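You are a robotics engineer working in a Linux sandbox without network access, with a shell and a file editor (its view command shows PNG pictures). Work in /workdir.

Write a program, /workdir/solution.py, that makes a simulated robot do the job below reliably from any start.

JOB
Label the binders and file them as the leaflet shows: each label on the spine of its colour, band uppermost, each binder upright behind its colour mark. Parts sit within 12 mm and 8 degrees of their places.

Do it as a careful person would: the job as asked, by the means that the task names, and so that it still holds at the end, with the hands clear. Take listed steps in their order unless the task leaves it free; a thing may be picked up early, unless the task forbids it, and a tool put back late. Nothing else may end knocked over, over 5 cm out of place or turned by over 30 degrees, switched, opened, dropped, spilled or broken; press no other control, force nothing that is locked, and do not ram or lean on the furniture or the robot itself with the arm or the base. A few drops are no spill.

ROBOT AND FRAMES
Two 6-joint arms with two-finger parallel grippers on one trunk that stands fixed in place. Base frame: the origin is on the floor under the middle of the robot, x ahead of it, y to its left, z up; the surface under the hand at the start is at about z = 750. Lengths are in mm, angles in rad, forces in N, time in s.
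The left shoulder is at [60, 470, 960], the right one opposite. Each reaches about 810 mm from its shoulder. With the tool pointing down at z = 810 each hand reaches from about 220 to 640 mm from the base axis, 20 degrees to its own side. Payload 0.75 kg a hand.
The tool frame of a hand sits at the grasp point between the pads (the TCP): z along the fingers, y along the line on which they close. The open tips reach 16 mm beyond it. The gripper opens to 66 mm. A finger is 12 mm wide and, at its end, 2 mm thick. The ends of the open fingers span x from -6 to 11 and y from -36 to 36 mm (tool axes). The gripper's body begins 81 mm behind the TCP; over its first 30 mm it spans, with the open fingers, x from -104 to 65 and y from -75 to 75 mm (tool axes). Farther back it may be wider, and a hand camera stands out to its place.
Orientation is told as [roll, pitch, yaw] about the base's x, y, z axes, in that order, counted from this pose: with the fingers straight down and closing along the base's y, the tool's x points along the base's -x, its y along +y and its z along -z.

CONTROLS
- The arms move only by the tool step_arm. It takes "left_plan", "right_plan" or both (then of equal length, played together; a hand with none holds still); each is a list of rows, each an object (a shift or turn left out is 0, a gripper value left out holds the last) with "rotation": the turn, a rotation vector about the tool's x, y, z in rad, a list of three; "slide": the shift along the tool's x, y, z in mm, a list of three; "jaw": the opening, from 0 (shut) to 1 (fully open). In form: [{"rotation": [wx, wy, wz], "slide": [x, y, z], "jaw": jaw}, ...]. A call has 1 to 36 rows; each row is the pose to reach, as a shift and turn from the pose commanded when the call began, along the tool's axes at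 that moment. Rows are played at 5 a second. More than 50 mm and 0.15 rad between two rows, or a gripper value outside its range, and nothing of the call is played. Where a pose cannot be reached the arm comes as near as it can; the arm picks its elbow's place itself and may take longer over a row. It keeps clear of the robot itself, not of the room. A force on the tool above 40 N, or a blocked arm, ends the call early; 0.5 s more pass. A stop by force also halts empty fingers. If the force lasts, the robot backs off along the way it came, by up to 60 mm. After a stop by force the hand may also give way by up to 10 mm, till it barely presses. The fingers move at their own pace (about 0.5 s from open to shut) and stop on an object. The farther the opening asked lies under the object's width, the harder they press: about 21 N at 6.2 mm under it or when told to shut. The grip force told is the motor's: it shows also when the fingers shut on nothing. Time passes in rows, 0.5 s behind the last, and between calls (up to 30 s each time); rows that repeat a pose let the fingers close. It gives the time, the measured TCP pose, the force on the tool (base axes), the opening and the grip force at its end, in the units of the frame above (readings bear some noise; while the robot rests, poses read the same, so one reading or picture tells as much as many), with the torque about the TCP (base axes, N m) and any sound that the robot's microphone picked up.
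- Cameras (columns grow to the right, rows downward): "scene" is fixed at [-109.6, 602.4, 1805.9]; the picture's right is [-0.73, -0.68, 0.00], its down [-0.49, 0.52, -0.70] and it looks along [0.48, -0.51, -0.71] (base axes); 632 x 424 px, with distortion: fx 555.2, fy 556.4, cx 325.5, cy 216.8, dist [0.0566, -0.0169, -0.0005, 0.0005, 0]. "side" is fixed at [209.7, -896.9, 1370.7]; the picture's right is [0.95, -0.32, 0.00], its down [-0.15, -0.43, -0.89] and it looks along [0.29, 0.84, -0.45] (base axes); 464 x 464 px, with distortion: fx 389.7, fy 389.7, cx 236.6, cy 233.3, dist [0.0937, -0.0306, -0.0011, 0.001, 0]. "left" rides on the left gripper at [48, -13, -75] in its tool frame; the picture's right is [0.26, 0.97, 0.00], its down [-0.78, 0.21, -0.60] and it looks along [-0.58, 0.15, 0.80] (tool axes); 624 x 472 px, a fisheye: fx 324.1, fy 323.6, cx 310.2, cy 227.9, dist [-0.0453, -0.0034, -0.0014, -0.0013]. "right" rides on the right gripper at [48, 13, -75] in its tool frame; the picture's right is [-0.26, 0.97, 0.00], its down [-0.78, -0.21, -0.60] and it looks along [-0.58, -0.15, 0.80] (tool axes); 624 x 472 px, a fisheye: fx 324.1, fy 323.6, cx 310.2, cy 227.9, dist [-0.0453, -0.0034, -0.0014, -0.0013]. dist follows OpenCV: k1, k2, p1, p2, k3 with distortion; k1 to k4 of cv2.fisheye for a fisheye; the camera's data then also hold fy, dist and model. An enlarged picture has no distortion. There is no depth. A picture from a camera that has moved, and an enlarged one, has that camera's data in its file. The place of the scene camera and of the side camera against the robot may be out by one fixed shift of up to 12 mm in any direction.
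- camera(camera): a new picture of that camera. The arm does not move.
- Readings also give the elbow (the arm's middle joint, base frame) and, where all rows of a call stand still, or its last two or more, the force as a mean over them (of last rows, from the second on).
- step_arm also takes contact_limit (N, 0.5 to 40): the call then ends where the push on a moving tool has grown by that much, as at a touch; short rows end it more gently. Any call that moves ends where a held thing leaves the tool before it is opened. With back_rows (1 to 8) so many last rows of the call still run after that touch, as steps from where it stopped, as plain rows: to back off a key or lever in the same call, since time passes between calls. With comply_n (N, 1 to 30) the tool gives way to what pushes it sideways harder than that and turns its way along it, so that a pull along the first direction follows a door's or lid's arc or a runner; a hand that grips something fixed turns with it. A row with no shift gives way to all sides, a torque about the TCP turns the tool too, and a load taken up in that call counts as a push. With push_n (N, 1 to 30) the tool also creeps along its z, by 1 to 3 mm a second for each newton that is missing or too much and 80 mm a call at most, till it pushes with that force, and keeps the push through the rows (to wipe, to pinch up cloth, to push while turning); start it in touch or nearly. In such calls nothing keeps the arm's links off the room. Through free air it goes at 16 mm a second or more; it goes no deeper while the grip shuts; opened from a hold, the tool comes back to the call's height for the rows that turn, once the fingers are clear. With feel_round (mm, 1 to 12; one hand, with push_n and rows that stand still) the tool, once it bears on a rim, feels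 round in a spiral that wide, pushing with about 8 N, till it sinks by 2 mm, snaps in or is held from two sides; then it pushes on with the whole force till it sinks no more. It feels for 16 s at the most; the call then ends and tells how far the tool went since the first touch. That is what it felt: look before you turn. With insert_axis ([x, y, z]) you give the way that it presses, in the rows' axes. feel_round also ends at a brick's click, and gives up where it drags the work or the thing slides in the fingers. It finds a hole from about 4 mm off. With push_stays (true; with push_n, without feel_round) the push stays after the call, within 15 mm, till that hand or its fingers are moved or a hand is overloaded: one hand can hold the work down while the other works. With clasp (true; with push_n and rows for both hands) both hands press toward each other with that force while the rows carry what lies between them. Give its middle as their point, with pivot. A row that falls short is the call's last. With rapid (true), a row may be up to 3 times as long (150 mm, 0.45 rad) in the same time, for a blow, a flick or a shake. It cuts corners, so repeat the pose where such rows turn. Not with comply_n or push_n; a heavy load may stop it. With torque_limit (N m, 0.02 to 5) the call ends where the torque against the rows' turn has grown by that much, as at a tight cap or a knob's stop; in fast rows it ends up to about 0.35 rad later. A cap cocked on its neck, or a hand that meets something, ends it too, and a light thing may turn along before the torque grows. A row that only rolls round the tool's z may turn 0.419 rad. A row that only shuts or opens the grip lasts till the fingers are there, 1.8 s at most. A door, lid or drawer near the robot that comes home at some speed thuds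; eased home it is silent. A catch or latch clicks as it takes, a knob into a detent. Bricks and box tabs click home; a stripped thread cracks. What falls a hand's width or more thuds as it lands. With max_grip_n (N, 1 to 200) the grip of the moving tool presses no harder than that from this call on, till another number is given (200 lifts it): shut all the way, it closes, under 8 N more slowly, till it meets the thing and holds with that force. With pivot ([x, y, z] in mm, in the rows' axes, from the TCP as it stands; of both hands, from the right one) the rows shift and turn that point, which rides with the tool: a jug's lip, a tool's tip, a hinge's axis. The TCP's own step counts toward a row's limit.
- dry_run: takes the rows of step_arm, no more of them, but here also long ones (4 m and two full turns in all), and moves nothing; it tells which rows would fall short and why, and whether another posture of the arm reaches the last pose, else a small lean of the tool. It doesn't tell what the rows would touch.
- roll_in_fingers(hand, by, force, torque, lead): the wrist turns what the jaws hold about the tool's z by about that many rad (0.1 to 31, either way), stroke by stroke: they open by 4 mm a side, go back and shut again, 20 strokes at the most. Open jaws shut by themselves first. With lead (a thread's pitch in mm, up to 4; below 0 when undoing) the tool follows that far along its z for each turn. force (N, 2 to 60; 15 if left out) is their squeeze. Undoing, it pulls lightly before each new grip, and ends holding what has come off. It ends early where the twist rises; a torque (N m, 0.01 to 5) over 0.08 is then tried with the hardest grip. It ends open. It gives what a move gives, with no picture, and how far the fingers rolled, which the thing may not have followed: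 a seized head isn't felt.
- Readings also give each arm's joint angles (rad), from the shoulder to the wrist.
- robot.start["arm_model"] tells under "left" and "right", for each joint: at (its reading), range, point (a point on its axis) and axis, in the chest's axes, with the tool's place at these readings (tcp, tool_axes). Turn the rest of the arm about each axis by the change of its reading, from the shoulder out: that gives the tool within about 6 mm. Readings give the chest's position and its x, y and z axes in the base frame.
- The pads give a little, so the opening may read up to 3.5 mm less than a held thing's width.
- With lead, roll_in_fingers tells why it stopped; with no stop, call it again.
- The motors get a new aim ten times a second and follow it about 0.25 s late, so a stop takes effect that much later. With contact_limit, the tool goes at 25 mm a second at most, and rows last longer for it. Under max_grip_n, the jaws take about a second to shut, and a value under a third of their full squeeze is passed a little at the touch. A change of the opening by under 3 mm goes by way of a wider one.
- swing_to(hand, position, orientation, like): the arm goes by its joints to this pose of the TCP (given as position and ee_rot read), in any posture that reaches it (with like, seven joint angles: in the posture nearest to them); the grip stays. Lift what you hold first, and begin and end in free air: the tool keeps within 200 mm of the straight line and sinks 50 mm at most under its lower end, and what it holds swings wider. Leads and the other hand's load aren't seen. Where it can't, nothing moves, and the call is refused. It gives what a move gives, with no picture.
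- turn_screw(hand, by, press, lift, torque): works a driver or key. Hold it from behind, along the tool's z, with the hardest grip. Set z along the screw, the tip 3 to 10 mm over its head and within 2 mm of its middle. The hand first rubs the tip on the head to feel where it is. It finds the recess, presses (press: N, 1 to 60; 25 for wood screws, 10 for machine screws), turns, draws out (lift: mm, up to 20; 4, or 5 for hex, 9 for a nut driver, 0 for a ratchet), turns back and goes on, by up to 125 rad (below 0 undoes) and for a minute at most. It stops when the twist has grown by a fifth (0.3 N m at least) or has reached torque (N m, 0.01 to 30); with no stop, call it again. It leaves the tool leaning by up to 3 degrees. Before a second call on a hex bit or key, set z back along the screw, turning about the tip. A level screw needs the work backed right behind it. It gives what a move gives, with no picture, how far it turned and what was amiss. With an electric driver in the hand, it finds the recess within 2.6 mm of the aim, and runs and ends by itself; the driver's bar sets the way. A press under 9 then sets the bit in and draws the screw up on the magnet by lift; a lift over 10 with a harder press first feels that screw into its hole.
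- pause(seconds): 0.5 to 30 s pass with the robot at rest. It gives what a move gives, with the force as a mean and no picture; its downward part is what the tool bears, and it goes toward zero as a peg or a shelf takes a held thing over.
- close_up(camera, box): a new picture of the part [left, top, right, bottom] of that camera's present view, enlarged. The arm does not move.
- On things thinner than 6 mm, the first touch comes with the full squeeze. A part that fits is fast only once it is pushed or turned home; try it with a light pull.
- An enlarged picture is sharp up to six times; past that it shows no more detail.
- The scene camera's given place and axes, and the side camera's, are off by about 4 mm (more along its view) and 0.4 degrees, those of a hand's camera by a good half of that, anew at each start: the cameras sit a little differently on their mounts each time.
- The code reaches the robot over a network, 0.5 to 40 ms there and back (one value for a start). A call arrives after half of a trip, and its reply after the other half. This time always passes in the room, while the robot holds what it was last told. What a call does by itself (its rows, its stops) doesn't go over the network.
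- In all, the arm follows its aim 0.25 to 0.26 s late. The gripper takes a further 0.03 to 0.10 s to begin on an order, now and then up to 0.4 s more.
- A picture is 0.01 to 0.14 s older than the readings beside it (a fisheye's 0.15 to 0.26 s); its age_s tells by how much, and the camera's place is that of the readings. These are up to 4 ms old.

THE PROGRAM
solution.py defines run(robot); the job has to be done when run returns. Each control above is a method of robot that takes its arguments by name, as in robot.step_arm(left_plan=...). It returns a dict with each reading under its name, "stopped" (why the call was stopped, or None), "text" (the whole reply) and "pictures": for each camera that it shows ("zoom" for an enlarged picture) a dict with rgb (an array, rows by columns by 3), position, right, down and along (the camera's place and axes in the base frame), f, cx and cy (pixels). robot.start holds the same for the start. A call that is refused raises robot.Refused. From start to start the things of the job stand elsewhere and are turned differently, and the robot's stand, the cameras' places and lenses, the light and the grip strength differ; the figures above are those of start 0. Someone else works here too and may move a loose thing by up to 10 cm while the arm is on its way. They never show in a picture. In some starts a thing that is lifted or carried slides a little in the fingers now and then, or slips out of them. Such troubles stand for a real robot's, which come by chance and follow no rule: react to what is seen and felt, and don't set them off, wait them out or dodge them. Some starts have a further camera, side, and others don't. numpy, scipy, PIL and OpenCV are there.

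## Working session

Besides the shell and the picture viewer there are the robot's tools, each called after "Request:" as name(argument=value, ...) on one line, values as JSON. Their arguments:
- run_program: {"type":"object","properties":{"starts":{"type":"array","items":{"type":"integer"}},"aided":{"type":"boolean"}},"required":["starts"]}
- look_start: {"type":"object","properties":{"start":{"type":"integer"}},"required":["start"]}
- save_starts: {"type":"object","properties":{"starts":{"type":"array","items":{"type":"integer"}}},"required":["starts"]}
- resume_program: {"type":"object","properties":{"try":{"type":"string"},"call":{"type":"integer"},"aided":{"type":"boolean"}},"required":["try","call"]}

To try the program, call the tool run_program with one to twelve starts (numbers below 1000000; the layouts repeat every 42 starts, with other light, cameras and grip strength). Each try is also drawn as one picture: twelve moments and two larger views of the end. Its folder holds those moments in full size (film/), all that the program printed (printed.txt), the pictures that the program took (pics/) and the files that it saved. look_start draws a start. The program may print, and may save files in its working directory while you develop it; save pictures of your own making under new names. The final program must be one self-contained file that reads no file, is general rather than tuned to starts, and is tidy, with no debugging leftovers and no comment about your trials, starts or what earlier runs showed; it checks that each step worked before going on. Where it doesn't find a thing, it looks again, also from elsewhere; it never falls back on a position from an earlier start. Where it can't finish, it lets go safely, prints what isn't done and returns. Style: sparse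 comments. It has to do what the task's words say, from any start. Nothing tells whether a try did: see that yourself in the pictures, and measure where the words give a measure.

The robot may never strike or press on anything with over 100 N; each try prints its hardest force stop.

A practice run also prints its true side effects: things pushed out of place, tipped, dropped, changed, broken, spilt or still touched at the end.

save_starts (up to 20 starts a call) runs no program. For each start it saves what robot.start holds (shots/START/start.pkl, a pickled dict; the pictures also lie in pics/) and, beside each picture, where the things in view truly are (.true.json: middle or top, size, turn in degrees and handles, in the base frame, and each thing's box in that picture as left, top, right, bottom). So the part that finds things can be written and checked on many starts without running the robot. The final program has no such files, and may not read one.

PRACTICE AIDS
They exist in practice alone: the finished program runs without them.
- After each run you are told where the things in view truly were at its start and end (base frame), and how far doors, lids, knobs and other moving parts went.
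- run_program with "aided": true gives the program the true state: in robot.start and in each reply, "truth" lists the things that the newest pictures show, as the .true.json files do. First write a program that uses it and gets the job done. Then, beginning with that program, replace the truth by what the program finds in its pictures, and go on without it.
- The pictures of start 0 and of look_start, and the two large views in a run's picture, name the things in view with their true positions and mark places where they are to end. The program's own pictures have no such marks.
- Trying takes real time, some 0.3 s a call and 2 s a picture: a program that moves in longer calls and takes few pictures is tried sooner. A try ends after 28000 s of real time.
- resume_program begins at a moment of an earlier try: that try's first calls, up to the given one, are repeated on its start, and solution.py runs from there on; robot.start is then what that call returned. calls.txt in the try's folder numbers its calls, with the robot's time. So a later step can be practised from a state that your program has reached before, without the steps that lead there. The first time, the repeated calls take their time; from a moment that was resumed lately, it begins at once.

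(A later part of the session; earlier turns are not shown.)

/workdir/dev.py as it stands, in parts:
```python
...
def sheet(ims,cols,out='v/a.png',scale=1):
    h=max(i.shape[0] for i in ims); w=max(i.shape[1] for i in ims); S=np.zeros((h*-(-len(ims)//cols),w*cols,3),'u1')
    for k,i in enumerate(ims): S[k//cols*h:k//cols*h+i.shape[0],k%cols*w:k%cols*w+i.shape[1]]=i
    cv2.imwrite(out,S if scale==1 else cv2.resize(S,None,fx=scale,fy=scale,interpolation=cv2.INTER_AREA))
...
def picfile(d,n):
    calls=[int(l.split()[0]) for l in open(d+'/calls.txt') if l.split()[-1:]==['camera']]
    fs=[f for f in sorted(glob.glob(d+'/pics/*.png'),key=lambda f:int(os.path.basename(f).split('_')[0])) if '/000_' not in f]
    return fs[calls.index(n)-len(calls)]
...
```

Request:
run_program(starts=[301,305,309,313,317,321,325,329,333,338])

```text
start 301: the program ran to its end; ended at 1004 s after 769 calls; force stops 0; side effects: none; picture: runs/073_start301/film.png
truly, at the start (base frame, mm): binder holder middle [452.0, -390.0, 845.0], turned -75.0 degrees; red binder middle [499.0, 234.0, 842.0], turned -83.0 degrees; red spine label middle [541.0, -46.0, 810.0], turned -116.0 degrees; blue binder middle [484.0, 365.0, 842.0], turned -83.0 degrees; blue spine label middle [493.0, -142.0, 810.0], turned -116.0 degrees; yellow binder middle [510.0, 147.0, 842.0], turned -83.0 degrees; yellow spine label middle [557.0, -13.0, 810.0], turned -116.0 degrees; green binder middle [489.0, 322.0, 842.0], turned -83.0 degrees; green spine label middle [477.0, -175.0, 810.0], turned -116.0 degrees; purple binder middle [504.0, 191.0, 842.0], turned -83.0 degrees; purple spine label middle [525.0, -78.0, 810.0], turned -116.0 degrees; orange binder middle [494.0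, 278.0, 842.0], turned -83.0 degrees; orange spine label middle [509.0, -110.0, 810.0], turned -116.0 degrees; label block middle [540.0, -105.0, 780.0], turned -116.0 degrees; slotted sorter middle [497.0, 256.0, 775.0], turned -83.0 degrees
truly, at the end (base frame, mm): binder holder middle [455.0, -391.0, 845.0], turned -74.0 degrees; red binder middle [433.0, -302.0, 867.0], turned -74.0 degrees; red spine label middle [352.0, -325.0, 907.0], turned -74.0 degrees; blue binder middle [443.0, -339.0, 867.0], turned -73.0 degrees; blue spine label middle [362.0, -364.0, 905.0], turned -73.0 degrees; yellow binder middle [450.0, -376.0, 867.0], turned -74.0 degrees; yellow spine label middle [368.0, -398.0, 905.0], turned -74.0 degrees; green binder middle [458.0, -410.0, 867.0], turned -74.0 degrees; green spine label middle [377.0, -433.0, 904.0], turned -74.0 degrees; purple binder middle [470.0, -445.0, 867.0], turned -74.0 degrees; purple spine label middle [389.0, -469.0, 902.0], turned -74.0 degrees; orange binder middle [485.0, -479.0, 867.0], turned -73.0 degrees; orange spine label middle [404.0, -503.0, 903.0], turned -73.0 degrees
Setback: the yellow binder slipped out of the fingers
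All six binders are labelled and filed.

start 305: the program ran to its end; ended at 990 s after 784 calls; force stops 0; side effects: none; picture: runs/073_start305/film.png
truly, at the start (base frame, mm): binder holder middle [592.0, -436.0, 845.0], turned 87.0 degrees; red binder middle [521.0, 241.0, 842.0], turned -90.0 degrees; red spine label middle [536.0, -17.0, 810.0], turned -126.0 degrees; blue binder middle [522.0, 373.0, 842.0], turned -90.0 degrees; blue spine label middle [472.0, -104.0, 810.0], turned -126.0 degrees; yellow binder middle [521.0, 153.0, 842.0], turned -90.0 degrees; yellow spine label middle [558.0, 12.0, 810.0], turned -126.0 degrees; green binder middle [522.0, 329.0, 842.0], turned -90.0 degrees; green spine label middle [451.0, -133.0, 810.0], turned -126.0 degrees; purple binder middle [521.0, 197.0, 842.0], turned -90.0 degrees; purple spine label middle [515.0, -46.0, 810.0], turned -126.0 degrees; orange binder middle [522.0, 285.0, 842.0], turned -90.0 degrees; orange spine label middle [493.0, -75.0, 810.0], turned -126.0 degrees; thumb cap middle [450.0, 740.0, 758.0], turned -90.0 degrees; lower shell middle [460.0, 554.0, 760.0], turned -90.0 degrees; battery cover middle [570.0, 553.0, 757.0], turned -90.0 degrees
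truly, at the end (base frame, mm): binder holder middle [592.0, -436.0, 845.0], turned 87.0 degrees; red binder middle [591.0, -531.0, 867.0], turned 86.0 degrees; red spine label middle [675.0, -535.0, 909.0], turned 86.0 degrees; blue binder middle [592.0, -497.0, 867.0], turned 87.0 degrees; blue spine label middle [676.0, -501.0, 906.0], turned 87.0 degrees; yellow binder middle [595.0, -457.0, 867.0], turned 88.0 degrees; yellow spine label middle [679.0, -461.0, 902.0], turned 88.0 degrees; green binder middle [592.0, -419.0, 867.0], turned 88.0 degrees; green spine label middle [677.0, -422.0, 905.0], turned 88.0 degrees; purple binder middle [599.0, -381.0, 867.0], turned 87.0 degrees; purple spine label middle [683.0, -385.0, 907.0], turned 87.0 degrees; orange binder middle [601.0, -339.0, 867.0], turned 88.0 degrees; orange spine label middle [686.0, -342.0, 905.0], turned 88.0 degrees; lower shell middle [460.0, 554.0, 760.0], turned -90.0 degrees
truly, parts that move: clip box lid turns from 0 (shut) to 150 (open) degrees: -0 at the start, -0 to -0 on the way, -0 at the end
Setback: something is in the way of the right hand
All six binders are labelled and filed.

start 309: the program ran to its end; ended at 1000 s after 821 calls; force stops 0; side effects: none; picture: runs/073_start309/film.png
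truly, at the start (base frame, mm): binder holder middle [570.0, -356.0, 845.0], turned -161.0 degrees; red binder middle [523.0, 293.0, 842.0], turned -84.0 degrees; red spine label middle [556.0, -3.0, 810.0], turned -116.0 degrees; blue binder middle [509.0, 424.0, 842.0], turned -84.0 degrees; blue spine label middle [509.0, -100.0, 810.0], turned -116.0 degrees; yellow binder middle [531.0, 205.0, 842.0], turned -84.0 degrees; yellow spine label middle [572.0, 29.0, 810.0], turned -116.0 degrees; green binder middle [514.0, 380.0, 842.0], turned -84.0 degrees; green spine label middle [494.0, -133.0, 810.0], turned -116.0 degrees; purple binder middle [527.0, 249.0, 842.0], turned -84.0 degrees; purple spine label middle [541.0, -36.0, 810.0], turned -116.0 degrees; orange binder middle [518.0, 337.0, 842.0], turned -84.0 degrees; orange spine label middle [525.0, -68.0, 810.0], turned -116.0 degrees; label block middle [556.0, -63.0, 780.0], turned -116.0 degrees; thumb cap middle [450.0, 790.0, 758.0], turned -90.0 degrees; lower shell middle [460.0, 603.0, 760.0], turned -90.0 degrees
truly, at the end (base frame, mm): binder holder middle [550.0, -367.0, 845.0], turned -162.0 degrees; red binder middle [643.0, -337.0, 867.0], turned -162.0 degrees; red spine label middle [617.0, -256.0, 906.0], turned -162.0 degrees; blue binder middle [603.0, -354.0, 867.0], turned -162.0 degrees; blue spine label middle [577.0, -274.0, 905.0], turned -162.0 degrees; yellow binder middle [570.0, -365.0, 867.0], turned -163.0 degrees; yellow spine label middle [545.0, -285.0, 904.0], turned -163.0 degrees; green binder middle [536.0, -374.0, 867.0], turned -161.0 degrees; green spine label middle [510.0, -294.0, 904.0], turned -161.0 degrees; purple binder middle [496.0, -383.0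, 867.0], turned -163.0 degrees; purple spine label middle [473.0, -302.0, 907.0], turned -163.0 degrees; orange binder middle [464.0, -400.0, 867.0], turned -162.0 degrees; orange spine label middle [437.0, -320.0, 904.0], turned -162.0 degrees
truly, parts that move: clip box lid turns from 0 (shut) to 150 (open) degrees: -0 at the start, -0 to -0 on the way, -0 at the end
Setback: the blue binder is not where it was
All six binders are labelled and filed.

start 313: the program ran to its end; ended at 921 s after 751 calls; force stops 0; side effects: none; picture: runs/073_start313/film.png
truly, at the start (base frame, mm): binder holder middle [530.0, -379.0, 845.0], turned -177.0 degrees; red binder middle [400.0, 278.0, 842.0], turned -103.0 degrees; red spine label middle [541.0, -32.0, 810.0], turned -107.0 degrees; blue binder middle [430.0, 407.0, 842.0], turned -103.0 degrees; blue spine label middle [510.0, -135.0, 810.0], turned -107.0 degrees; yellow binder middle [380.0, 193.0, 842.0], turned -103.0 degrees; yellow spine label middle [552.0, 3.0, 810.0], turned -107.0 degrees; green binder middle [420.0, 364.0, 842.0], turned -103.0 degrees; green spine label middle [499.0, -169.0, 810.0], turned -107.0 degrees; purple binder middle [390.0, 235.0, 842.0], turned -103.0 degrees; purple spine label middle [531.0, -66.0, 810.0], turned -107.0 degrees; orange binder middle [410.0, 321.0, 842.0], turned -103.0 degrees; orange spine label middle [520.0, -101.0, 810.0], turned -107.0 degrees; slotted sorter middle [405.0, 300.0, 775.0], turned -103.0 degrees; label block middle [550.0, -91.0, 780.0], turned -107.0 degrees; leaflet middle [721.0, -35.0, 889.0], turned -92.0 degrees
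truly, at the end (base frame, mm): binder holder middle [503.0, -381.0, 845.0], turned -177.0 degrees; red binder middle [590.0, -377.0, 867.0], turned -177.0 degrees; red spine label middle [584.0, -293.0, 906.0], turned -177.0 degrees; blue binder middle [561.0, -375.0, 867.0], turned -178.0 degrees; blue spine label middle [557.0, -291.0, 905.0], turned -178.0 degrees; yellow binder middle [522.0, -384.0, 867.0], turned -177.0 degrees; yellow spine label middle [519.0, -300.0, 905.0], turned -177.0 degrees; green binder middle [485.0, -387.0, 867.0], turned -177.0 degrees; green spine label middle [482.0, -302.0, 904.0], turned -177.0 degrees; purple binder middle [449.0, -383.0, 867.0], turned -177.0 degrees; purple spine label middle [445.0, -299.0, 906.0], turned -177.0 degrees; orange binder middle [410.0, -391.0, 867.0], turned -177.0 degrees; orange spine label middle [406.0, -306.0, 905.0], turned -177.0 degrees; slotted sorter middle [405.0, 300.0, 775.0], turned -103.0 degrees
Setback: the red binder is not where it was
All six binders are labelled and filed.

start 317: the program ran to its end; ended at 1418 s after 857 calls; force stops 3, the hardest at 58 N; side effects: hc shell was pushed out of place; picture: runs/073_start317/film.png
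truly, at the start (base frame, mm): binder holder middle [525.0, -431.0, 845.0], turned -19.0 degrees; red binder middle [486.0, 211.0, 842.0], turned -68.0 degrees; red spine label middle [485.0, -100.0, 810.0], turned -88.0 degrees; blue binder middle [437.0, 333.0, 842.0], turned -68.0 degrees; blue spine label middle [489.0, -208.0, 810.0], turned -88.0 degrees; yellow binder middle [520.0, 130.0, 842.0], turned -68.0 degrees; yellow spine label middle [483.0, -64.0, 810.0], turned -88.0 degrees; green binder middle [453.0, 293.0, 842.0], turned -68.0 degrees; green spine label middle [491.0, -244.0, 810.0], turned -88.0 degrees; purple binder middle [503.0, 170.0, 842.0], turned -68.0 degrees; purple spine label middle [486.0, -136.0, 810.0], turned -88.0 degrees; orange binder middle [470.0, 252.0, 842.0], turned -68.0 degrees; orange spine label middle [488.0, -172.0, 810.0], turned -88.0 degrees; label block middle [512.0, -153.0, 780.0], turned -88.0 degrees; slotted sorter middle [478.0, 232.0, 775.0], turned -68.0 degrees
truly, at the end (base frame, mm): binder holder middle [522.0, -416.0, 845.0], turned -26.0 degrees; red binder middle [442.0, -372.0, 867.0], turned -26.0 degrees; red spine label middle [405.0, -448.0, 905.0], turned -26.0 degrees; blue binder middle [479.0, 491.0, 843.0], turned -110.0 degrees; blue spine label middle [489.0, -208.0, 810.0], turned -88.0 degrees; yellow binder middle [508.0, -406.0, 867.0], turned -26.0 degrees; yellow spine label middle [471.0, -482.0, 904.0], turned -26.0 degrees; green binder middle [402.0, 462.0, 867.0], turned -110.0 degrees; green spine label middle [491.0, -244.0, 810.0], turned -88.0 degrees; purple binder middle [571.0, -437.0, 867.0], turned -25.0 degrees; purple spine label middle [536.0, -514.0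, 905.0], turned -25.0 degrees; orange binder middle [607.0, -452.0, 867.0], turned -26.0 degrees; orange spine label middle [571.0, -528.0, 905.0], turned -26.0 degrees; slotted sorter middle [438.0, 383.0, 775.0], turned -110.0 degrees
truly, parts that move: clip box lid turns from 0 (shut) to 150 (open) degrees: -0 at the start, -0 to -0 on the way, -0 at the end
Setback: something is in the way of the right hand
Setback: the green binder slipped out of the fingers
Setback: the green binder is not where it was
Setback: the green binder is not where it was
Setback: the left arm was stopped
Setback: the green binder is not where it was
Setback: the left arm was stopped
Setback: the left arm was stopped
Setback: the green binder lies where no hand can move it
Setback: the yellow binder is not where it was
Setback: the blue binder is not where it was
Setback: the right hand finds no place to look from
Setback: the blue binder lies where no hand can move it
Setback: the blue binder lies where no hand can move it
Setback: something is in the way of the left hand
Setback: something is in the way of the left hand
Setback: something is in the way of the left hand
Setback: something is in the way of the left hand
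Setback: the red binder is not where it was
Setback: the green binder is not where it was
Setback: the green binder lies where no hand can move it
Setback: the green binder lies where no hand can move it
Setback: the green binder lies where no hand can move it
Setback: the green binder lies where no hand can move it
Setback: the green binder lies where no hand can move it
Setback: the green binder lies where no hand can move it
Setback: the green binder lies where no hand can move it
Setback: something is in the way of the left hand
Setback: something is in the way of the left hand
Setback: something is in the way of the left hand
Setback: something is in the way of the left hand
Setback: something is in the way of the left hand
Setback: something is in the way of the left hand
Setback: something is in the way of the left hand
Setback: something is in the way of the left hand
Not done: the blue label is not on its binder; the blue binder is not filed; the green label is not on its binder; the green binder is not filed

start 321: the program ran to its end; ended at 981 s after 726 calls; force stops 0; side effects: none; picture: runs/073_start321/film.png
truly, at the start (base frame, mm): binder holder middle [494.0, -303.0, 845.0], turned -68.0 degrees; red binder middle [491.0, 279.0, 842.0], turned -71.0 degrees; red spine label middle [405.0, 43.0, 810.0], turned -91.0 degrees; blue binder middle [448.0, 404.0, 842.0], turned -71.0 degrees; blue spine label middle [404.0, -65.0, 810.0], turned -91.0 degrees; yellow binder middle [519.0, 196.0, 842.0], turned -71.0 degrees; yellow spine label middle [406.0, 79.0, 810.0], turned -91.0 degrees; green binder middle [462.0, 362.0, 842.0], turned -71.0 degrees; green spine label middle [403.0, -101.0, 810.0], turned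 -91.0 degrees; purple binder middle [505.0, 237.0, 842.0], turned -71.0 degrees; purple spine label middle [405.0, 7.0, 810.0], turned -91.0 degrees; orange binder middle [476.0, 320.0, 842.0], turned -71.0 degrees; orange spine label middle [404.0, -29.0, 810.0], turned -91.0 degrees; label block middle [430.0, -12.0, 780.0], turned -91.0 degrees; slotted sorter middle [483.0, 300.0, 775.0], turned -71.0 degrees; leaflet middle [700.0, 36.0, 889.0], turned -89.0 degrees
truly, at the end (base frame, mm): binder holder middle [494.0, -303.0, 845.0], turned -68.0 degrees; red binder middle [463.0, -217.0, 867.0], turned -68.0 degrees; red spine label middle [385.0, -248.0, 905.0], turned -68.0 degrees; blue binder middle [476.0, -252.0, 867.0], turned -68.0 degrees; blue spine label middle [398.0, -285.0, 905.0], turned -68.0 degrees; yellow binder middle [488.0, -286.0, 867.0], turned -68.0 degrees; yellow spine label middle [411.0, -319.0, 903.0], turned -68.0 degrees; green binder middle [502.0, -321.0, 867.0], turned -68.0 degrees; green spine label middle [424.0, -352.0, 905.0], turned -68.0 degrees; purple binder middle [515.0, -353.0, 867.0], turned -68.0 degrees; purple spine label middle [437.0, -384.0, 904.0], turned -68.0 degrees; orange binder middle [529.0, -387.0, 867.0], turned -67.0 degrees; orange spine label middle [451.0, -419.0, 905.0], turned -67.0 degrees
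All six binders are labelled and filed.

start 325: the program ran to its end; ended at 1042 s after 759 calls; force stops 0; side effects: none; picture: runs/073_start325/film.png
truly, at the start (base frame, mm): binder holder middle [557.0, -367.0, 845.0], turned -1.0 degrees; red binder middle [528.0, 205.0, 842.0], turned -93.0 degrees; red spine label middle [524.0, -2.0, 810.0], turned -102.0 degrees; blue binder middle [534.0, 337.0, 842.0], turned -93.0 degrees; blue spine label middle [502.0, -107.0, 810.0], turned -102.0 degrees; yellow binder middle [524.0, 117.0, 842.0], turned -93.0 degrees; yellow spine label middle [532.0, 34.0, 810.0], turned -102.0 degrees; green binder middle [532.0, 293.0, 842.0], turned -93.0 degrees; green spine label middle [495.0, -143.0, 810.0], turned -102.0 degrees; purple binder middle [526.0, 161.0, 842.0], turned -93.0 degrees; purple spine label middle [517.0, -37.0, 810.0], turned -102.0 degrees; orange binder middle [530.0, 249.0, 842.0], turned -93.0 degrees; orange spine label middle [509.0, -72.0, 810.0], turned -102.0 degrees; thumb cap middle [450.0, 740.0, 758.0], turned -90.0 degrees; label block middle [538.0, -60.0, 780.0], turned -102.0 degrees; lower shell middle [460.0, 554.0, 760.0], turned -90.0 degrees
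truly, at the end (base frame, mm): binder holder middle [538.0, -365.0, 845.0], turned 0.0 degrees; red binder middle [448.0, -361.0, 867.0], turned 0.0 degrees; red spine label middle [449.0, -445.0, 903.0], turned 0.0 degrees; blue binder middle [484.0, -363.0, 867.0], turned 1.0 degrees; blue spine label middle [485.0, -447.0, 903.0], turned 1.0 degrees; yellow binder middle [520.0, -363.0, 867.0], turned 1.0 degrees; yellow spine label middle [521.0, -448.0, 904.0], turned 1.0 degrees; green binder middle [558.0, -366.0, 867.0], turned 1.0 degrees; green spine label middle [559.0, -450.0, 904.0], turned 1.0 degrees; purple binder middle [594.0, -360.0, 867.0], turned 1.0 degrees; purple spine label middle [596.0, -445.0, 901.0], turned 1.0 degrees; orange binder middle [632.0, -368.0, 867.0], turned 1.0 degrees; orange spine label middle [633.0, -452.0, 904.0], turned 1.0 degrees; lower shell middle [460.0, 554.0, 760.0], turned -90.0 degrees
All six binders are labelled and filed.

start 329: the program ran to its end; ended at 1022 s after 773 calls; force stops 0; side effects: none; picture: runs/073_start329/film.png
truly, at the start (base frame, mm): binder holder middle [458.0, -377.0, 845.0], turned -20.0 degrees; red binder middle [486.0, 265.0, 842.0], turned -74.0 degrees; red spine label middle [550.0, -23.0, 810.0], turned -90.0 degrees; blue binder middle [449.0, 391.0, 842.0], turned -74.0 degrees; blue spine label middle [549.0, -131.0, 810.0], turned -90.0 degrees; yellow binder middle [510.0, 180.0, 842.0], turned -74.0 degrees; yellow spine label middle [550.0, 13.0, 810.0], turned -90.0 degrees; green binder middle [461.0, 349.0, 842.0], turned -74.0 degrees; green spine label middle [549.0, -167.0, 810.0], turned -90.0 degrees; purple binder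 middle [498.0, 222.0, 842.0], turned -74.0 degrees; purple spine label middle [549.0, -59.0, 810.0], turned -90.0 degrees; orange binder middle [474.0, 307.0, 842.0], turned -74.0 degrees; orange spine label middle [549.0, -95.0, 810.0], turned -90.0 degrees; label block middle [575.0, -77.0, 780.0], turned -90.0 degrees; leaflet middle [686.0, -72.0, 889.0], turned -92.0 degrees; slotted sorter middle [480.0, 286.0, 775.0], turned -74.0 degrees
truly, at the end (base frame, mm): binder holder middle [458.0, -377.0, 845.0], turned -20.0 degrees; red binder middle [375.0, -343.0, 867.0], turned -21.0 degrees; red spine label middle [345.0, -421.0, 906.0], turned -21.0 degrees; blue binder middle [410.0, -355.0, 867.0], turned -20.0 degrees; blue spine label middle [381.0, -434.0, 905.0], turned -20.0 degrees; yellow binder middle [445.0, -369.0, 867.0], turned -21.0 degrees; yellow spine label middle [417.0, -449.0, 900.0], turned -21.0 degrees; green binder middle [477.0, -386.0, 867.0], turned -21.0 degrees; green spine label middle [448.0, -465.0, 905.0], turned -21.0 degrees; purple binder middle [513.0, -395.0, 867.0], turned -20.0 degrees; purple spine label middle [485.0, -474.0, 904.0], turned -20.0 degrees; orange binder middle [547.0, -413.0, 867.0], turned -20.0 degrees; orange spine label middle [517.0, -492.0, 903.0], turned -20.0 degrees
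Setback: something is in the way of the right hand
All six binders are labelled and filed.

start 333: the program ran to its end; ended at 1013 s after 781 calls; force stops 0; side effects: none; picture: runs/073_start333/film.png
truly, at the start (base frame, mm): binder holder middle [535.0, -400.0, 845.0], turned 78.0 degrees; red binder middle [455.0, 301.0, 842.0], turned -72.0 degrees; red spine label middle [455.0, 22.0, 810.0], turned -127.0 degrees; blue binder middle [415.0, 427.0, 842.0], turned -72.0 degrees; blue spine label middle [390.0, -65.0, 810.0], turned -127.0 degrees; yellow binder middle [481.0, 218.0, 842.0], turned -72.0 degrees; yellow spine label middle [477.0, 50.0, 810.0], turned -127.0 degrees; green binder middle [428.0, 385.0, 842.0], turned -72.0 degrees; green spine label middle [369.0, -93.0, 810.0], turned -127.0 degrees; purple binder middle [468.0, 259.0, 842.0], turned -72.0 degrees; purple spine label middle [434.0, -7.0, 810.0], turned -127.0 degrees; orange binder middle [441.0, 343.0, 842.0], turned -72.0 degrees; orange spine label middle [412.0, -36.0, 810.0], turned -127.0 degrees; label block middle [443.0, -37.0, 780.0], turned -127.0 degrees; slotted sorter middle [448.0, 322.0, 775.0], turned -72.0 degrees; leaflet middle [643.0, -45.0, 889.0], turned -82.0 degrees
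truly, at the end (base frame, mm): binder holder middle [535.0, -400.0, 845.0], turned 78.0 degrees; red binder middle [520.0, -494.0, 867.0], turned 77.0 degrees; red spine label middle [602.0, -512.0, 903.0], turned 77.0 degrees; blue binder middle [525.0, -455.0, 867.0], turned 78.0 degrees; blue spine label middle [608.0, -471.0, 905.0], turned 78.0 degrees; yellow binder middle [531.0, -415.0, 867.0], turned 78.0 degrees; yellow spine label middle [613.0, -431.0, 904.0], turned 78.0 degrees; green binder middle [540.0, -381.0, 867.0], turned 79.0 degrees; green spine label middle [622.0, -397.0, 905.0], turned 79.0 degrees; purple binder middle [549.0, -343.0, 867.0], turned 79.0 degrees; purple spine label middle [631.0, -360.0, 906.0], turned 79.0 degrees; orange binder middle [555.0, -307.0, 867.0], turned 78.0 degrees; orange spine label middle [638.0, -324.0, 906.0], turned 78.0 degrees; slotted sorter middle [448.0, 322.0, 775.0], turned -72.0 degrees
truly, parts that move: clip box lid turns from 0 (shut) to 150 (open) degrees: -0 at the start, -0 to -0 on the way, -0 at the end
Setback: something is in the way of the right hand
All six binders are labelled and filed.

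start 338: the program ran to its end; ended at 1040 s after 751 calls; force stops 0; side effects: none; picture: runs/073_start338/film.png
truly, at the start (base frame, mm): binder holder middle [607.0, -451.0, 845.0], turned 0.0 degrees; red binder middle [500.0, 246.0, 842.0], turned -63.0 degrees; red spine label middle [387.0, -52.0, 810.0], turned -72.0 degrees; blue binder middle [441.0, 364.0, 842.0], turned -63.0 degrees; blue spine label middle [421.0, -155.0, 810.0], turned -72.0 degrees; yellow binder middle [540.0, 168.0, 842.0], turned -63.0 degrees; yellow spine label middle [376.0, -18.0, 810.0], turned -72.0 degrees; green binder middle [461.0, 325.0, 842.0], turned -63.0 degrees; green spine label middle [432.0, -189.0, 810.0], turned -72.0 degrees; purple binder middle [520.0, 207.0, 842.0], turned -63.0 degrees; purple spine label middle [398.0, -86.0, 810.0], turned -72.0 degrees; orange binder middle [480.0, 286.0, 842.0], turned -63.0 degrees; orange spine label middle [410.0, -120.0, 810.0], turned -72.0 degrees; label block middle [428.0, -95.0, 780.0], turned -72.0 degrees; slotted sorter middle [490.0, 266.0, 775.0], turned -63.0 degrees; leaflet middle [666.0, -135.0, 889.0], turned -102.0 degrees
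truly, at the end (base frame, mm): binder holder middle [588.0, -440.0, 845.0], turned 3.0 degrees; red binder middle [495.0, -441.0, 867.0], turned 3.0 degrees; red spine label middle [500.0, -525.0, 904.0], turned 3.0 degrees; blue binder middle [533.0, -443.0, 867.0], turned 3.0 degrees; blue spine label middle [537.0, -527.0, 904.0], turned 3.0 degrees; yellow binder middle [574.0, -440.0, 867.0], turned 4.0 degrees; yellow spine label middle [579.0, -524.0, 903.0], turned 4.0 degrees; green binder middle [607.0, -436.0, 867.0], turned 4.0 degrees; green spine label middle [612.0, -520.0, 904.0], turned 4.0 degrees; purple binder middle [645.0, -433.0, 867.0], turned 4.0 degrees; purple spine label middle [651.0, -517.0, 904.0], turned 4.0 degrees; orange binder middle [681.0, -439.0, 867.0], turned 4.0 degrees; orange spine label middle [686.0, -523.0, 905.0], turned 4.0 degrees
truly, parts that move: clip box lid turns from 0 (shut) to 150 (open) degrees: -0 at the start, -0 to -0 on the way, -0 at the end
All six binders are labelled and filed.
```

View /workdir/runs/073_start317/film.png

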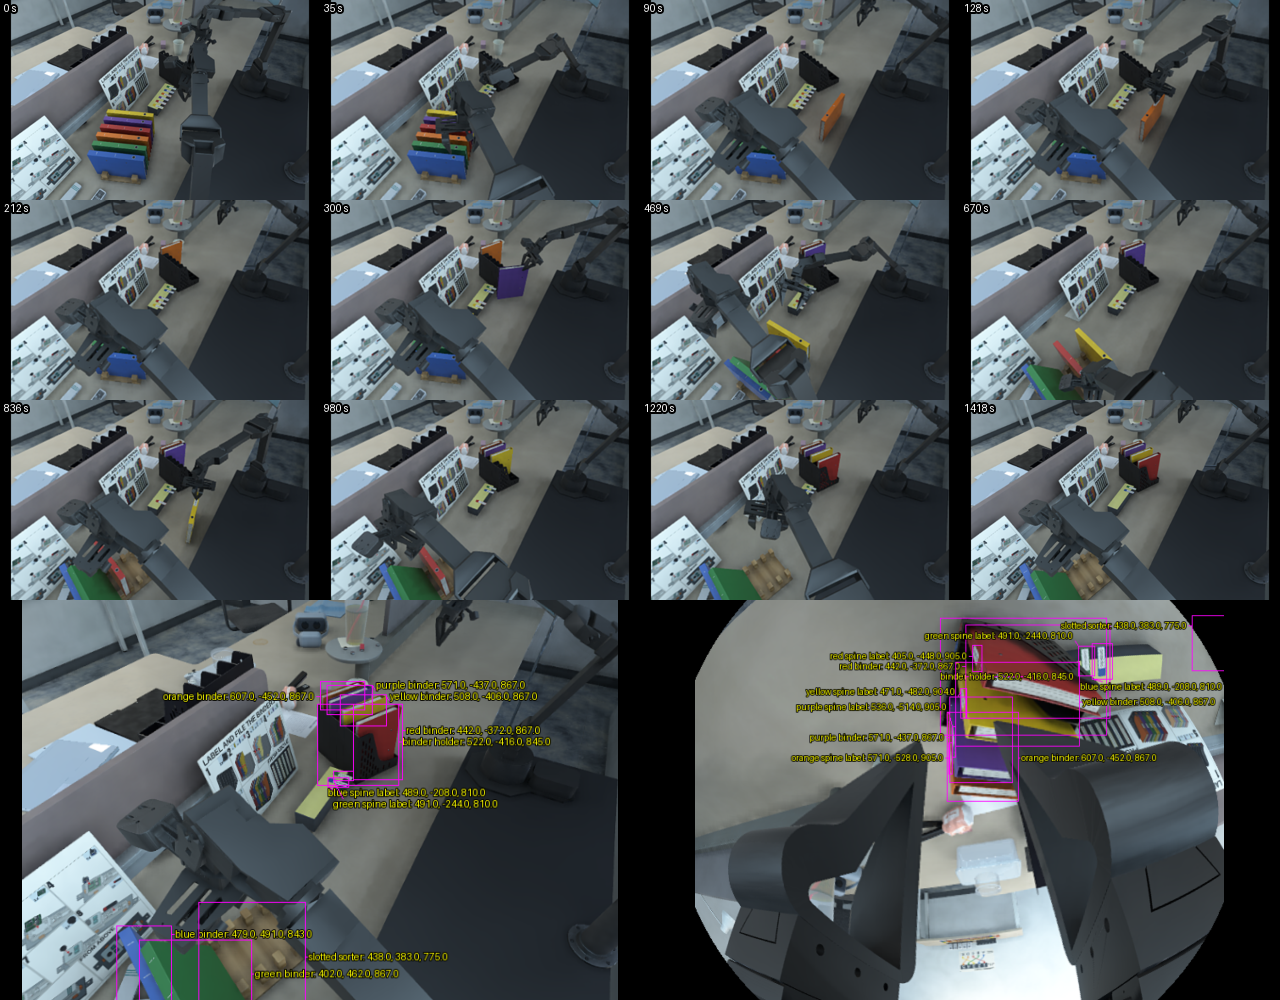

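```bash
cd /workdir; cp solution.py solution_073.py; ls runs/073_start317/pics | grep png | tr '\n' ' ' | sed 's/.png//g'; echo; grep -n -i "stop\|left the" runs/073_start317/calls.txt | head; cat > s1.py <<'E'
from dev import *
import sys
d='runs/073_start317'
calls=[(int(l.split()[0]),l.split()[1]) for l in open(d+'/calls.txt') if l.split()[-1:]==['camera']]
fs=[f for f in sorted(glob.glob(d+'/pics/*.png'),key=lambda f:int(os.path.basename(f).split('_')[0])) if '/000_' not in f]
a,b=int(sys.argv[1]),int(sys.argv[2]); ims=[]
for (c,t),f in zip(calls[::-1],fs[::-1]):
    if a<=c<=b:
        im=(255*(cv2.imread(f)/255.)**.75).astype('u1'); cv2.putText(im,f'{c} {t} '+os.path.basename(f)[:-4],(5,28),0,0.9,(0,255,255),2); ims.insert(0,im)
print(len(ims)); sheet(ims,int(sys.argv[3]),scale=float(sys.argv[4]))
E
python3 s1.py 230 370 6 0.5
```

```text
000_left 000_right 000_scene 000_side 006_left 010_right 014_right 017_right 021_right 028_right 032_right 036_right 041_left 045_left 049_left 053_left 071_left 076_right 080_right 089_right 100_right 121_right 124_right 145_right 149_right 159_right 162_right 181_right 186_left 202_left 207_right 218_right 227_right 245_right 249_right 266_right 269_right 279_right 282_right 298_right 301_right 319_right 323_left 337_left 340_left 344_left 347_left 350_left 361_left 364_left 368_left 371_left 376_right 380_right 383_right 387_left 391_left 402_left 405_left 409_left 412_left 415_left 418_left 421_left 424_left 428_left 431_left 434_left 437_left 448_left 451_left 454_left 457_left 461_left 464_left 467_left 470_left 474_left 479_left 489_left 493_left 496_left 499_left 502_left 506_left 509_left 512_left 515_left 518_left 535_left 539_right 550_right 560_right 578_right 581_right 600_right 603_right 611_right 614_right 630_right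 634_left 637_left 641_left 644_left 647_right 651_left 654_left 658_left 661_left 664_left 667_left 670_left 673_left 679_left 685_left 691_left 698_left 701_left 704_left 719_left 723_right 734_right 741_right 759_right 762_right 781_right 784_right 793_right 796_right 813_right 817_left 820_left 823_left 827_left 830_left 833_left 836_left 839_left 842_left 846_left 849_left 852_left 855_left 858_left 861_left 864_left 868_left 871_left 877_left 883_left 889_left 895_left 901_left 908_left 914_left 
26
```

View /workdir/v/a.png

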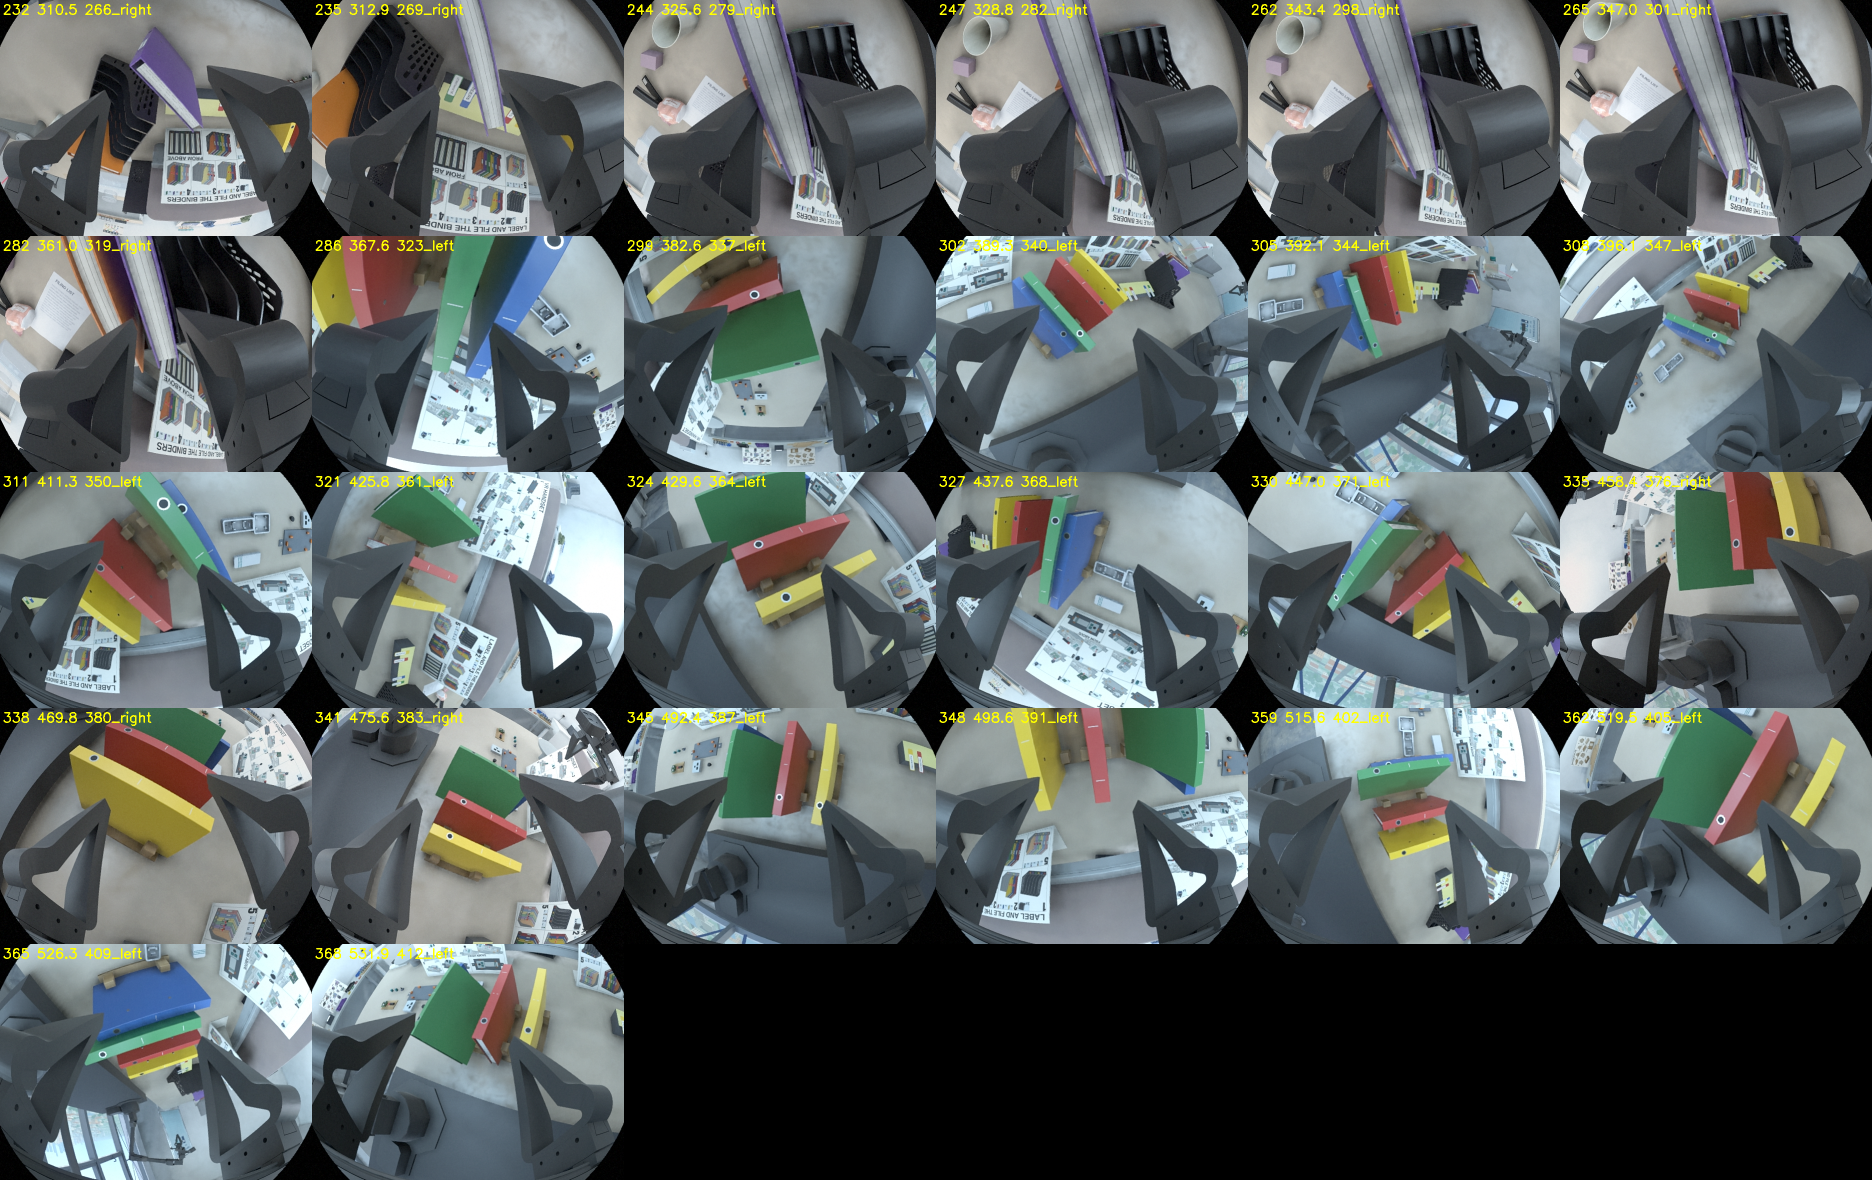

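```bash
cd /workdir; cat /tmp/st.py | head -40; sed -n 1,311p src/50_plan.py | sed -n 60,311p
```

```text
import sys,os,time; os.chdir('/workdir')
exec(open('dev.py').read())
def state(f):
    st=pickle.load(open(f,'rb')); J=Job.__new__(Job); J.__dict__.update(st); J.arms={}
    for k,a in st['arms'].items():
        A=Arm.__new__(Arm); A.shunned=[]; A.__dict__.update(a); J.arms[k]=A
    J.left,J.right=J.arms['left'],J.arms['right']; J.seen_by={k:J.arms[s] for k,s in st['seen_by'].items()}
    return J
    """Joint angles that lead clear of the boxes to the goal, with a carried binder hanging from the grip."""
    ends = np.array([arm.q, goal])
    end_poses = arm.fk(ends)

    def measures(q):
        room = gaps(*balls(arm, q, arm.opening, arm.load), boxes)
        if arm.load is None:
            return room
        return np.c_[room, margin + max(45, lever(arm, end_poses).min() + 10) - lever(arm, arm.fk(q))]

    at_ends = measures(ends)

    def free(q):
        away = norm(arm.fk(q)[:, None, :3, 3] - end_poses[:, :3, 3], axis=2) + 60 * np.abs(q[:, None] - ends).max(2)
        needed = np.minimum(margin, (at_ends - 3 + margin / 190 * np.maximum(away[..., None] - 20, 0)).min(1))
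        return (measures(q) >= needed).all(1)

    def shortest(nodes, neighbours, known):
        cost = (np.abs(nodes[:, None] - nodes) * (2.5, 2.2, 1.8, 1, 1.2, 1)).max(2) + 0.05
        linked = cost.argsort(1).argsort(1) <= neighbours
        cost *= linked | linked.T
        for (a, b), passable in known.items():
            cost[a, b] = cost[b, a] = cost[a, b] * passable
        for _ in range(600):
            before, way = dijkstra(cost, indices=0, return_predecessors=True)[1], [1]
            if before[1] < 0:
                return None
            while way[0]:
                way.insert(0, before[way[0]])
            for a, b in zip(way, way[1:]):
                if (a, b) not in known:
                    known[a, b] = free(np.linspace(nodes[a], nodes[b], int(np.abs(nodes[b] - nodes[a]).max() / 0.04) + 2)).all()
                    cost[a, b] = cost[b, a] = cost[a, b] * known[a, b]
            if all(known[pair] for pair in zip(way, way[1:])):
                return nodes[way[1:]]
        return None

    random, known = np.random.default_rng(1), {}
    q = arm.ik([shift(-back, 0, up) @ T for T in end_poses for up in (0, 50, 100, 160) for back in (0, 60, 130) if up or back])
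    nodes = np.vstack([ends, q[(slack(q) > 0.1) & free(q)]])
    for scatter in (15, 50, 90, 130, 170, 170):
        way = shortest(nodes, max(16, 40 - len(nodes)), known)
        if way is not None:
            return shortest(np.vstack([ends, way[:-1]]), len(way), {}) if len(way) > 1 else way
        t = np.clip(random.uniform(-0.2, 1.2, (600, 1)), 0, 1)
        T = arm.fk(ends[0] + t * (ends[1] - ends[0]))
        T[:300, :3, :3] = rot(2, random.normal(size=300) * scatter / 70) @ end_poses[(t[:300, 0] > 0.5).astype(int), :3, :3]
        T[:, :3, 3] += (random.normal(size=(600, 3)) * (0.7, 0.7, 0.8) + (-0.2, 0, 0.8)) * (scatter + 35)
        q = arm.ik(T)
        q = q[slack(q) > 0.1]
        nodes = np.vstack([nodes, random.permutation(q[free(q)])[:80]])
    if margin > 10:
        return route(arm, goal, boxes, margin - 9)
    raise NoWay(f'the {arm.side} arm finds no free way')


def viewpoint(arm, points, boxes, distance, avoid, seed, slant):
    """A tool pose from which the open hand's camera sees the points, away from the given places."""
    random, middle, n = np.random.default_rng(seed), points.mean(0), 1500
    toward = np.c_[random.normal(size=(n, 2)) * (0.4 - 0.3 * norm(slant)), -np.ones(n)] + random.choice([-1, 1], (n, 1)) * slant
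    toward /= norm(toward, axis=1)[:, None]
    across = np.cross(toward, rot(2, random.uniform(-np.pi, np.pi, n))[:, 0])
    across /= norm(across, axis=1)[:, None]
    T = np.tile(np.eye(4), (n, 1, 1))
    T[:, :3, :3] = np.stack([np.cross(across, toward), across, toward], -1) @ rot(1, random.uniform(0.15, 0.45, n))
    T[:, :3, 3] = middle - toward * distance * random.uniform(0.9, 1.15, (n, 1)) - T[:, :3, :3] @ arm.mount[:3, 3]
    q = arm.ik(T)
    usable = (slack(q) > 0.15) & (q[:, 4] > 0.4) & (gaps(*balls(arm, q, 66), boxes).min(1) > 30)
    T, q = T[usable], q[usable]
    if not len(T):
        raise Trouble(f'the {arm.side} hand finds no place to look from')
    view = arm.blank_view(arm.widest or arm.opening)
    shown = sample(view.clear, view.project(apply(inv(T @ arm.mount), points))).mean(1)
    score = shown - 0.08 * np.abs(q - arm.q).max(1)
    for k, tool in enumerate(T):
        score[k] -= hidden(apply(tool, arm.mount[:3, 3]), points[::4], boxes[len(ROOM):]).mean()
    for place in avoid:
        score += np.minimum(norm(T[:, :2, 3] - place[:2, 3], axis=1), 0.7 * distance) / distance
    return T[np.argmax(score)]


def viewpoint_with_load(arm, near, edges, blockers, boxes, avoid, seed):
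    """A tool pose close to near from which many of the edges show past the held binder."""
    random, n = np.random.default_rng(seed), 2500
    spread = np.linspace(0, 1.3, n)[:, None] * (random.normal(size=(n, 6)) + (0, 0, 0, -0.6, 0, 0.5))
    T = np.tile(near, (n, 1, 1))
    T[:, :3, :3] = Rotation.from_rotvec(spread[:, :3] * (0.2, 0.2, 0)).as_matrix() @ rot(2, spread[:, 2] * 1.2) @ near[:3, :3]
    T[:, :3, 3] += spread[:, 3:] * (120, 120, 60)
    q = arm.ik(T)
    usable = (slack(q) > 0.1) & (q[:, 4] > 0.3) & (lever(arm, T) < max(40, lever(arm, near[None])[0]))
    usable[usable] = gaps(*balls(arm, q[usable], arm.opening, arm.load), boxes).min(1) > 25
    T, q = np.concatenate([near[None], T[usable][:400]]), np.vstack([arm.ik(near), q[usable][:400]])
    view = arm.blank_view(arm.opening)
    counts = np.array([(view.shows(inv(camera), edges) & ~hidden(camera[:3, 3], edges[:, :3], blockers)).sum()
                       for camera in T @ arm.mount])
    to_near, from_here = ((np.abs(q - end) * (1.5, 1, 0.7, 1, 1, 0.6)).max(1) for end in (q[0], arm.q))
    score = np.minimum(counts / 65, 1) - 0.45 * to_near - 0.25 * from_here
    for place in avoid:
        score += np.minimum(norm(T[:, :3, 3] - place[:3, 3], axis=1), 120) / 120
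    return T[np.argmax(score)]


TIP = shift(-3.7, 0, -15.3)


def lifted(T, height):
    return shift(z=height) @ T


def backed(T, distance):
    return T @ shift(z=-distance)


def spine_grip(lean):
    return grasp((0, 0, -23), lean) @ TIP


LABEL_GRIPS = [(0.3 * abs(lean - 0.3) + 0.35 * flip, grasp((-19, 0, -4), lean, flip) @ TIP)
               for lean in np.radians([2, 8, 15, 22, 30, 37]) for flip in (False, True)]
LOOSE_GRIPS = [(abs(lean), grasp((-8, 0, 0), lean, flip) @ TIP) for lean in (0, 0.15, -0.15, 0.3, -0.3) for flip in (False, True)]


def tipping_sense(binder, rim):
    return 2 - (rim - upper_rim(binder)) % 4


def tipped(binder, rim=TOP):
    """Poses of a standing binder that is tipped about a lower corner to bring this rim up, and then lifted."""
    upper, sense = upper_rim(binder), tipping_sense(binder, rim)
    corner = RIMS[upper] @ shift(-sense * DEPTHS[rim] / 2, 0, -DEPTHS[upper])
    way = [binder @ corner @ pose(rot(1, -sense * angle)) @ inv(corner) for angle in np.radians([12, 24, 36, 48])]
    return np.array(way + [lifted(way[-1], 35)])


def righted(binder, rim):
    """Poses of a leaning binder that is swung up about its foot until it hangs with this rim uppermost."""
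    foot = binder @ RIMS[rim] @ shift(z=-DEPTHS[rim])
    turn, about = Rotation.align_vectors([Z], [foot[:3, 2]])[0].as_rotvec(), shift(*foot[:3, 3])
    return np.array([lifted(about @ pose(Rotation.from_rotvec(turn * share).as_matrix()) @ inv(about) @ binder, 45 * share ** 2)
                     for share in (0.25, 0.5, 0.75, 1)])


LYING_FIRST, LYING_STEPS, LYING_COUNTS = np.array([164, -700, -np.pi]), np.array([14, 28, np.pi / 12]), (38, 51, 24)


def shoved(binder, spots, moves, stiffness):
    """Poses of a lying binder as each of many points on it is moved over the table; stiffness (mm) is how little it turns."""
    T, way = np.tile(binder, (len(spots), 1, 1)), []
    for share in np.arange(6) / 6:
        spot = spots + share * moves
        out = (spot - (T @ MIDDLE)[:, :3, 3]) * (1, 1, 0)
        R = rot(2, np.cross(out, moves / 6)[:, 2] / (stiffness ** 2 + (out * out).sum(1)))
        T = T.copy()
        T[:, :3, 3] -= spot
        T[:, :3] = R @ T[:, :3]
        T[:, :3, 3] += spot + moves / 6
        way.append(T)
    return np.stack(way, 1)


def random_strokes(binder, n):
    """Fingertip strokes that press on a lying binder's cover or push at its side: start, move and whether they press."""
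    random = np.random.default_rng(0)
    presses, rims = random.random(n) < 0.4, (binder @ np.array(RIMS))[random.integers(0, 4, n)]
    along = (norm(rims[:, :3, 3] - (binder @ MIDDLE)[:3, 3], axis=1) < 100) * 27 + 70
    at_side = rims[:, :3, 3] + rims[:, :3, 0] * (along * random.uniform(-1, 1, n))[:, None]
    on_cover = apply(binder @ MIDDLE, random.uniform(-1, 1, (n, 3)) * (90, 0, 64) + 11 * np.sign(binder[2, 1]) * Y)
    spots = np.where(presses[:, None], on_cover, at_side)
    headings = np.arctan2(-rims[:, 1, 2], -rims[:, 0, 2]) + random.uniform(-1, 1, n) * np.where(presses, np.pi, 0.5)
    moves = rot(2, headings)[:, 0] * (1, -1, 0) * random.uniform(15, np.where(presses, 220, 150))[:, None]
    low = spots[:, 2] < apply(binder, BINDER_CORNERS)[:, 2].min() + np.where(presses, 50, 25)
    return spots[low], moves[low], presses[low]


def clasping(binder, end, lean, spin, off, squeeze=0):
    """Pose of the open hand with the end of its lower pad this far off one end of a flat binder, near the spine."""
    outward = end * binder[:3, 0]
    R = rot(2, np.arctan2(outward[1], outward[0])) @ rot(1, lean) @ rot(2, spin) @ DOWN
    lower = -np.sign(R[2, 1])
    return pose(R, apply(binder, (111 * end, 0, -20)) + outward * off - 3 * Z) @ TIP @ shift(y=(-33 - squeeze) * lower)


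def hoisted(binder, T, height):
    """Where a clasping hand is once the binder hangs over its own middle."""
    return shift(*(height - 11) * Z - 64 * binder[:3, 2]) @ T


ENTRIES = ([(-98, 92), (-80, 48)], [(-84, 142), (-60, 87), (-40, 50)], [(-14, 209), (-14, 127), (-14, 52)])
LONG_ENTRIES = [[first, *entry] for first, entry in zip(((-185, 110), (-185, 165), (-14, 236)), ENTRIES)]


def entry_poses(holder, colour, entry):
    return [holder @ shift(0, y, z) @ slot_place(colour) for y, z in entry + [(3, 48), (3, 17), (1, 8), (0, -1)]]


def rim_grips(rim, alongs, leans, depth=lambda lean: 23 * np.cos(lean) + 1):
    """Grips on a rim of a binder that keep the hand's body off it."""
    grips = [RIMS[rim] @ grasp((along, 0, -depth(lean)), lean, flip) @ TIP
             for along in alongs for lean in np.radians(leans) for flip in (False, True)]
    return [G for G in grips if gaps(apply(G, HAND_BALLS[:, :3]), HAND_BALLS[:, 3], [binder_box(np.eye(4))]) > 6]


FLANKS = np.linspace([(8.2, 5.6, 15.3), (-0.7, 5.6, 15.3)], [(21, 30, -45), (-31, 30, -53)], 40).reshape(-1, 3)


def bulge(G):
    """How far the fingers' flanks stand out from a binder's middle plane, where its neighbour would be."""
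    x, _, z = apply(G, FLANKS * (1, 0, 1)).T
    return 11 + FLANKS[(x < 113) & (np.abs(z + 84) < 86), 1].max()


def finger_gap(T, opening, boxes):
    return gaps(apply(T, np.vstack([(FLANKS + (0, opening / 2, 0)) * (1, side, 1) for side in (1, -1)])), 0, boxes).min()


def best_of(options):
    """Of (room, cost, ...) tuples, the cheapest one among those with room enough."""
    return max(options, key=lambda option: min(option[0], 0.7) - option[1])


def chosen(option, purpose, least=-0.15):
    if option[0] < least:
        raise Trouble(f'there is no room to {purpose}')
    return option[2:]


def by_cost(costs, things):
    return ((costs[k], things[k]) for k in np.argsort(costs, kind='stable'))


def first_good(options):
    """As best_of, for options that come cheapest first."""
    best = next(options, (-1, 0))
    for option in options:
        if min(best[0], 0.7) - best[1] >= 0.7 - option[1]:
            break
        best = best_of([best, option])
    return best


def binder_room(T, boxes):
    return gaps(apply(T, BINDER_BALLS[:, :3]), BINDER_BALLS[:, 3], boxes[1:]).min() / 25


TIPPING_GRIPS = {(rim, sense): rim_grips(rim, [-45 * sense], sense * np.array([20, 35, 50]), lambda lean: 28)
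                 for rim in range(4) for sense in (1, -1)}
LIFTING_GRIPS = [rim_grips(rim, [0, -22, 22, -45, 45], range(-60, 61, 15)) for rim in range(4)]
FILING_GRIPS = [G for G in LIFTING_GRIPS[TOP] if bulge(G) < 33]
WALL_GRIPS = {side: [flat(111 * side, 12, 50, np.pi / 2) @ grasp((0, 0, 0), lean, flip) @ TIP
                     for lean in (0.6, 0.8, 1.0) for flip in (False, True)] for side in (1, -1)}
```

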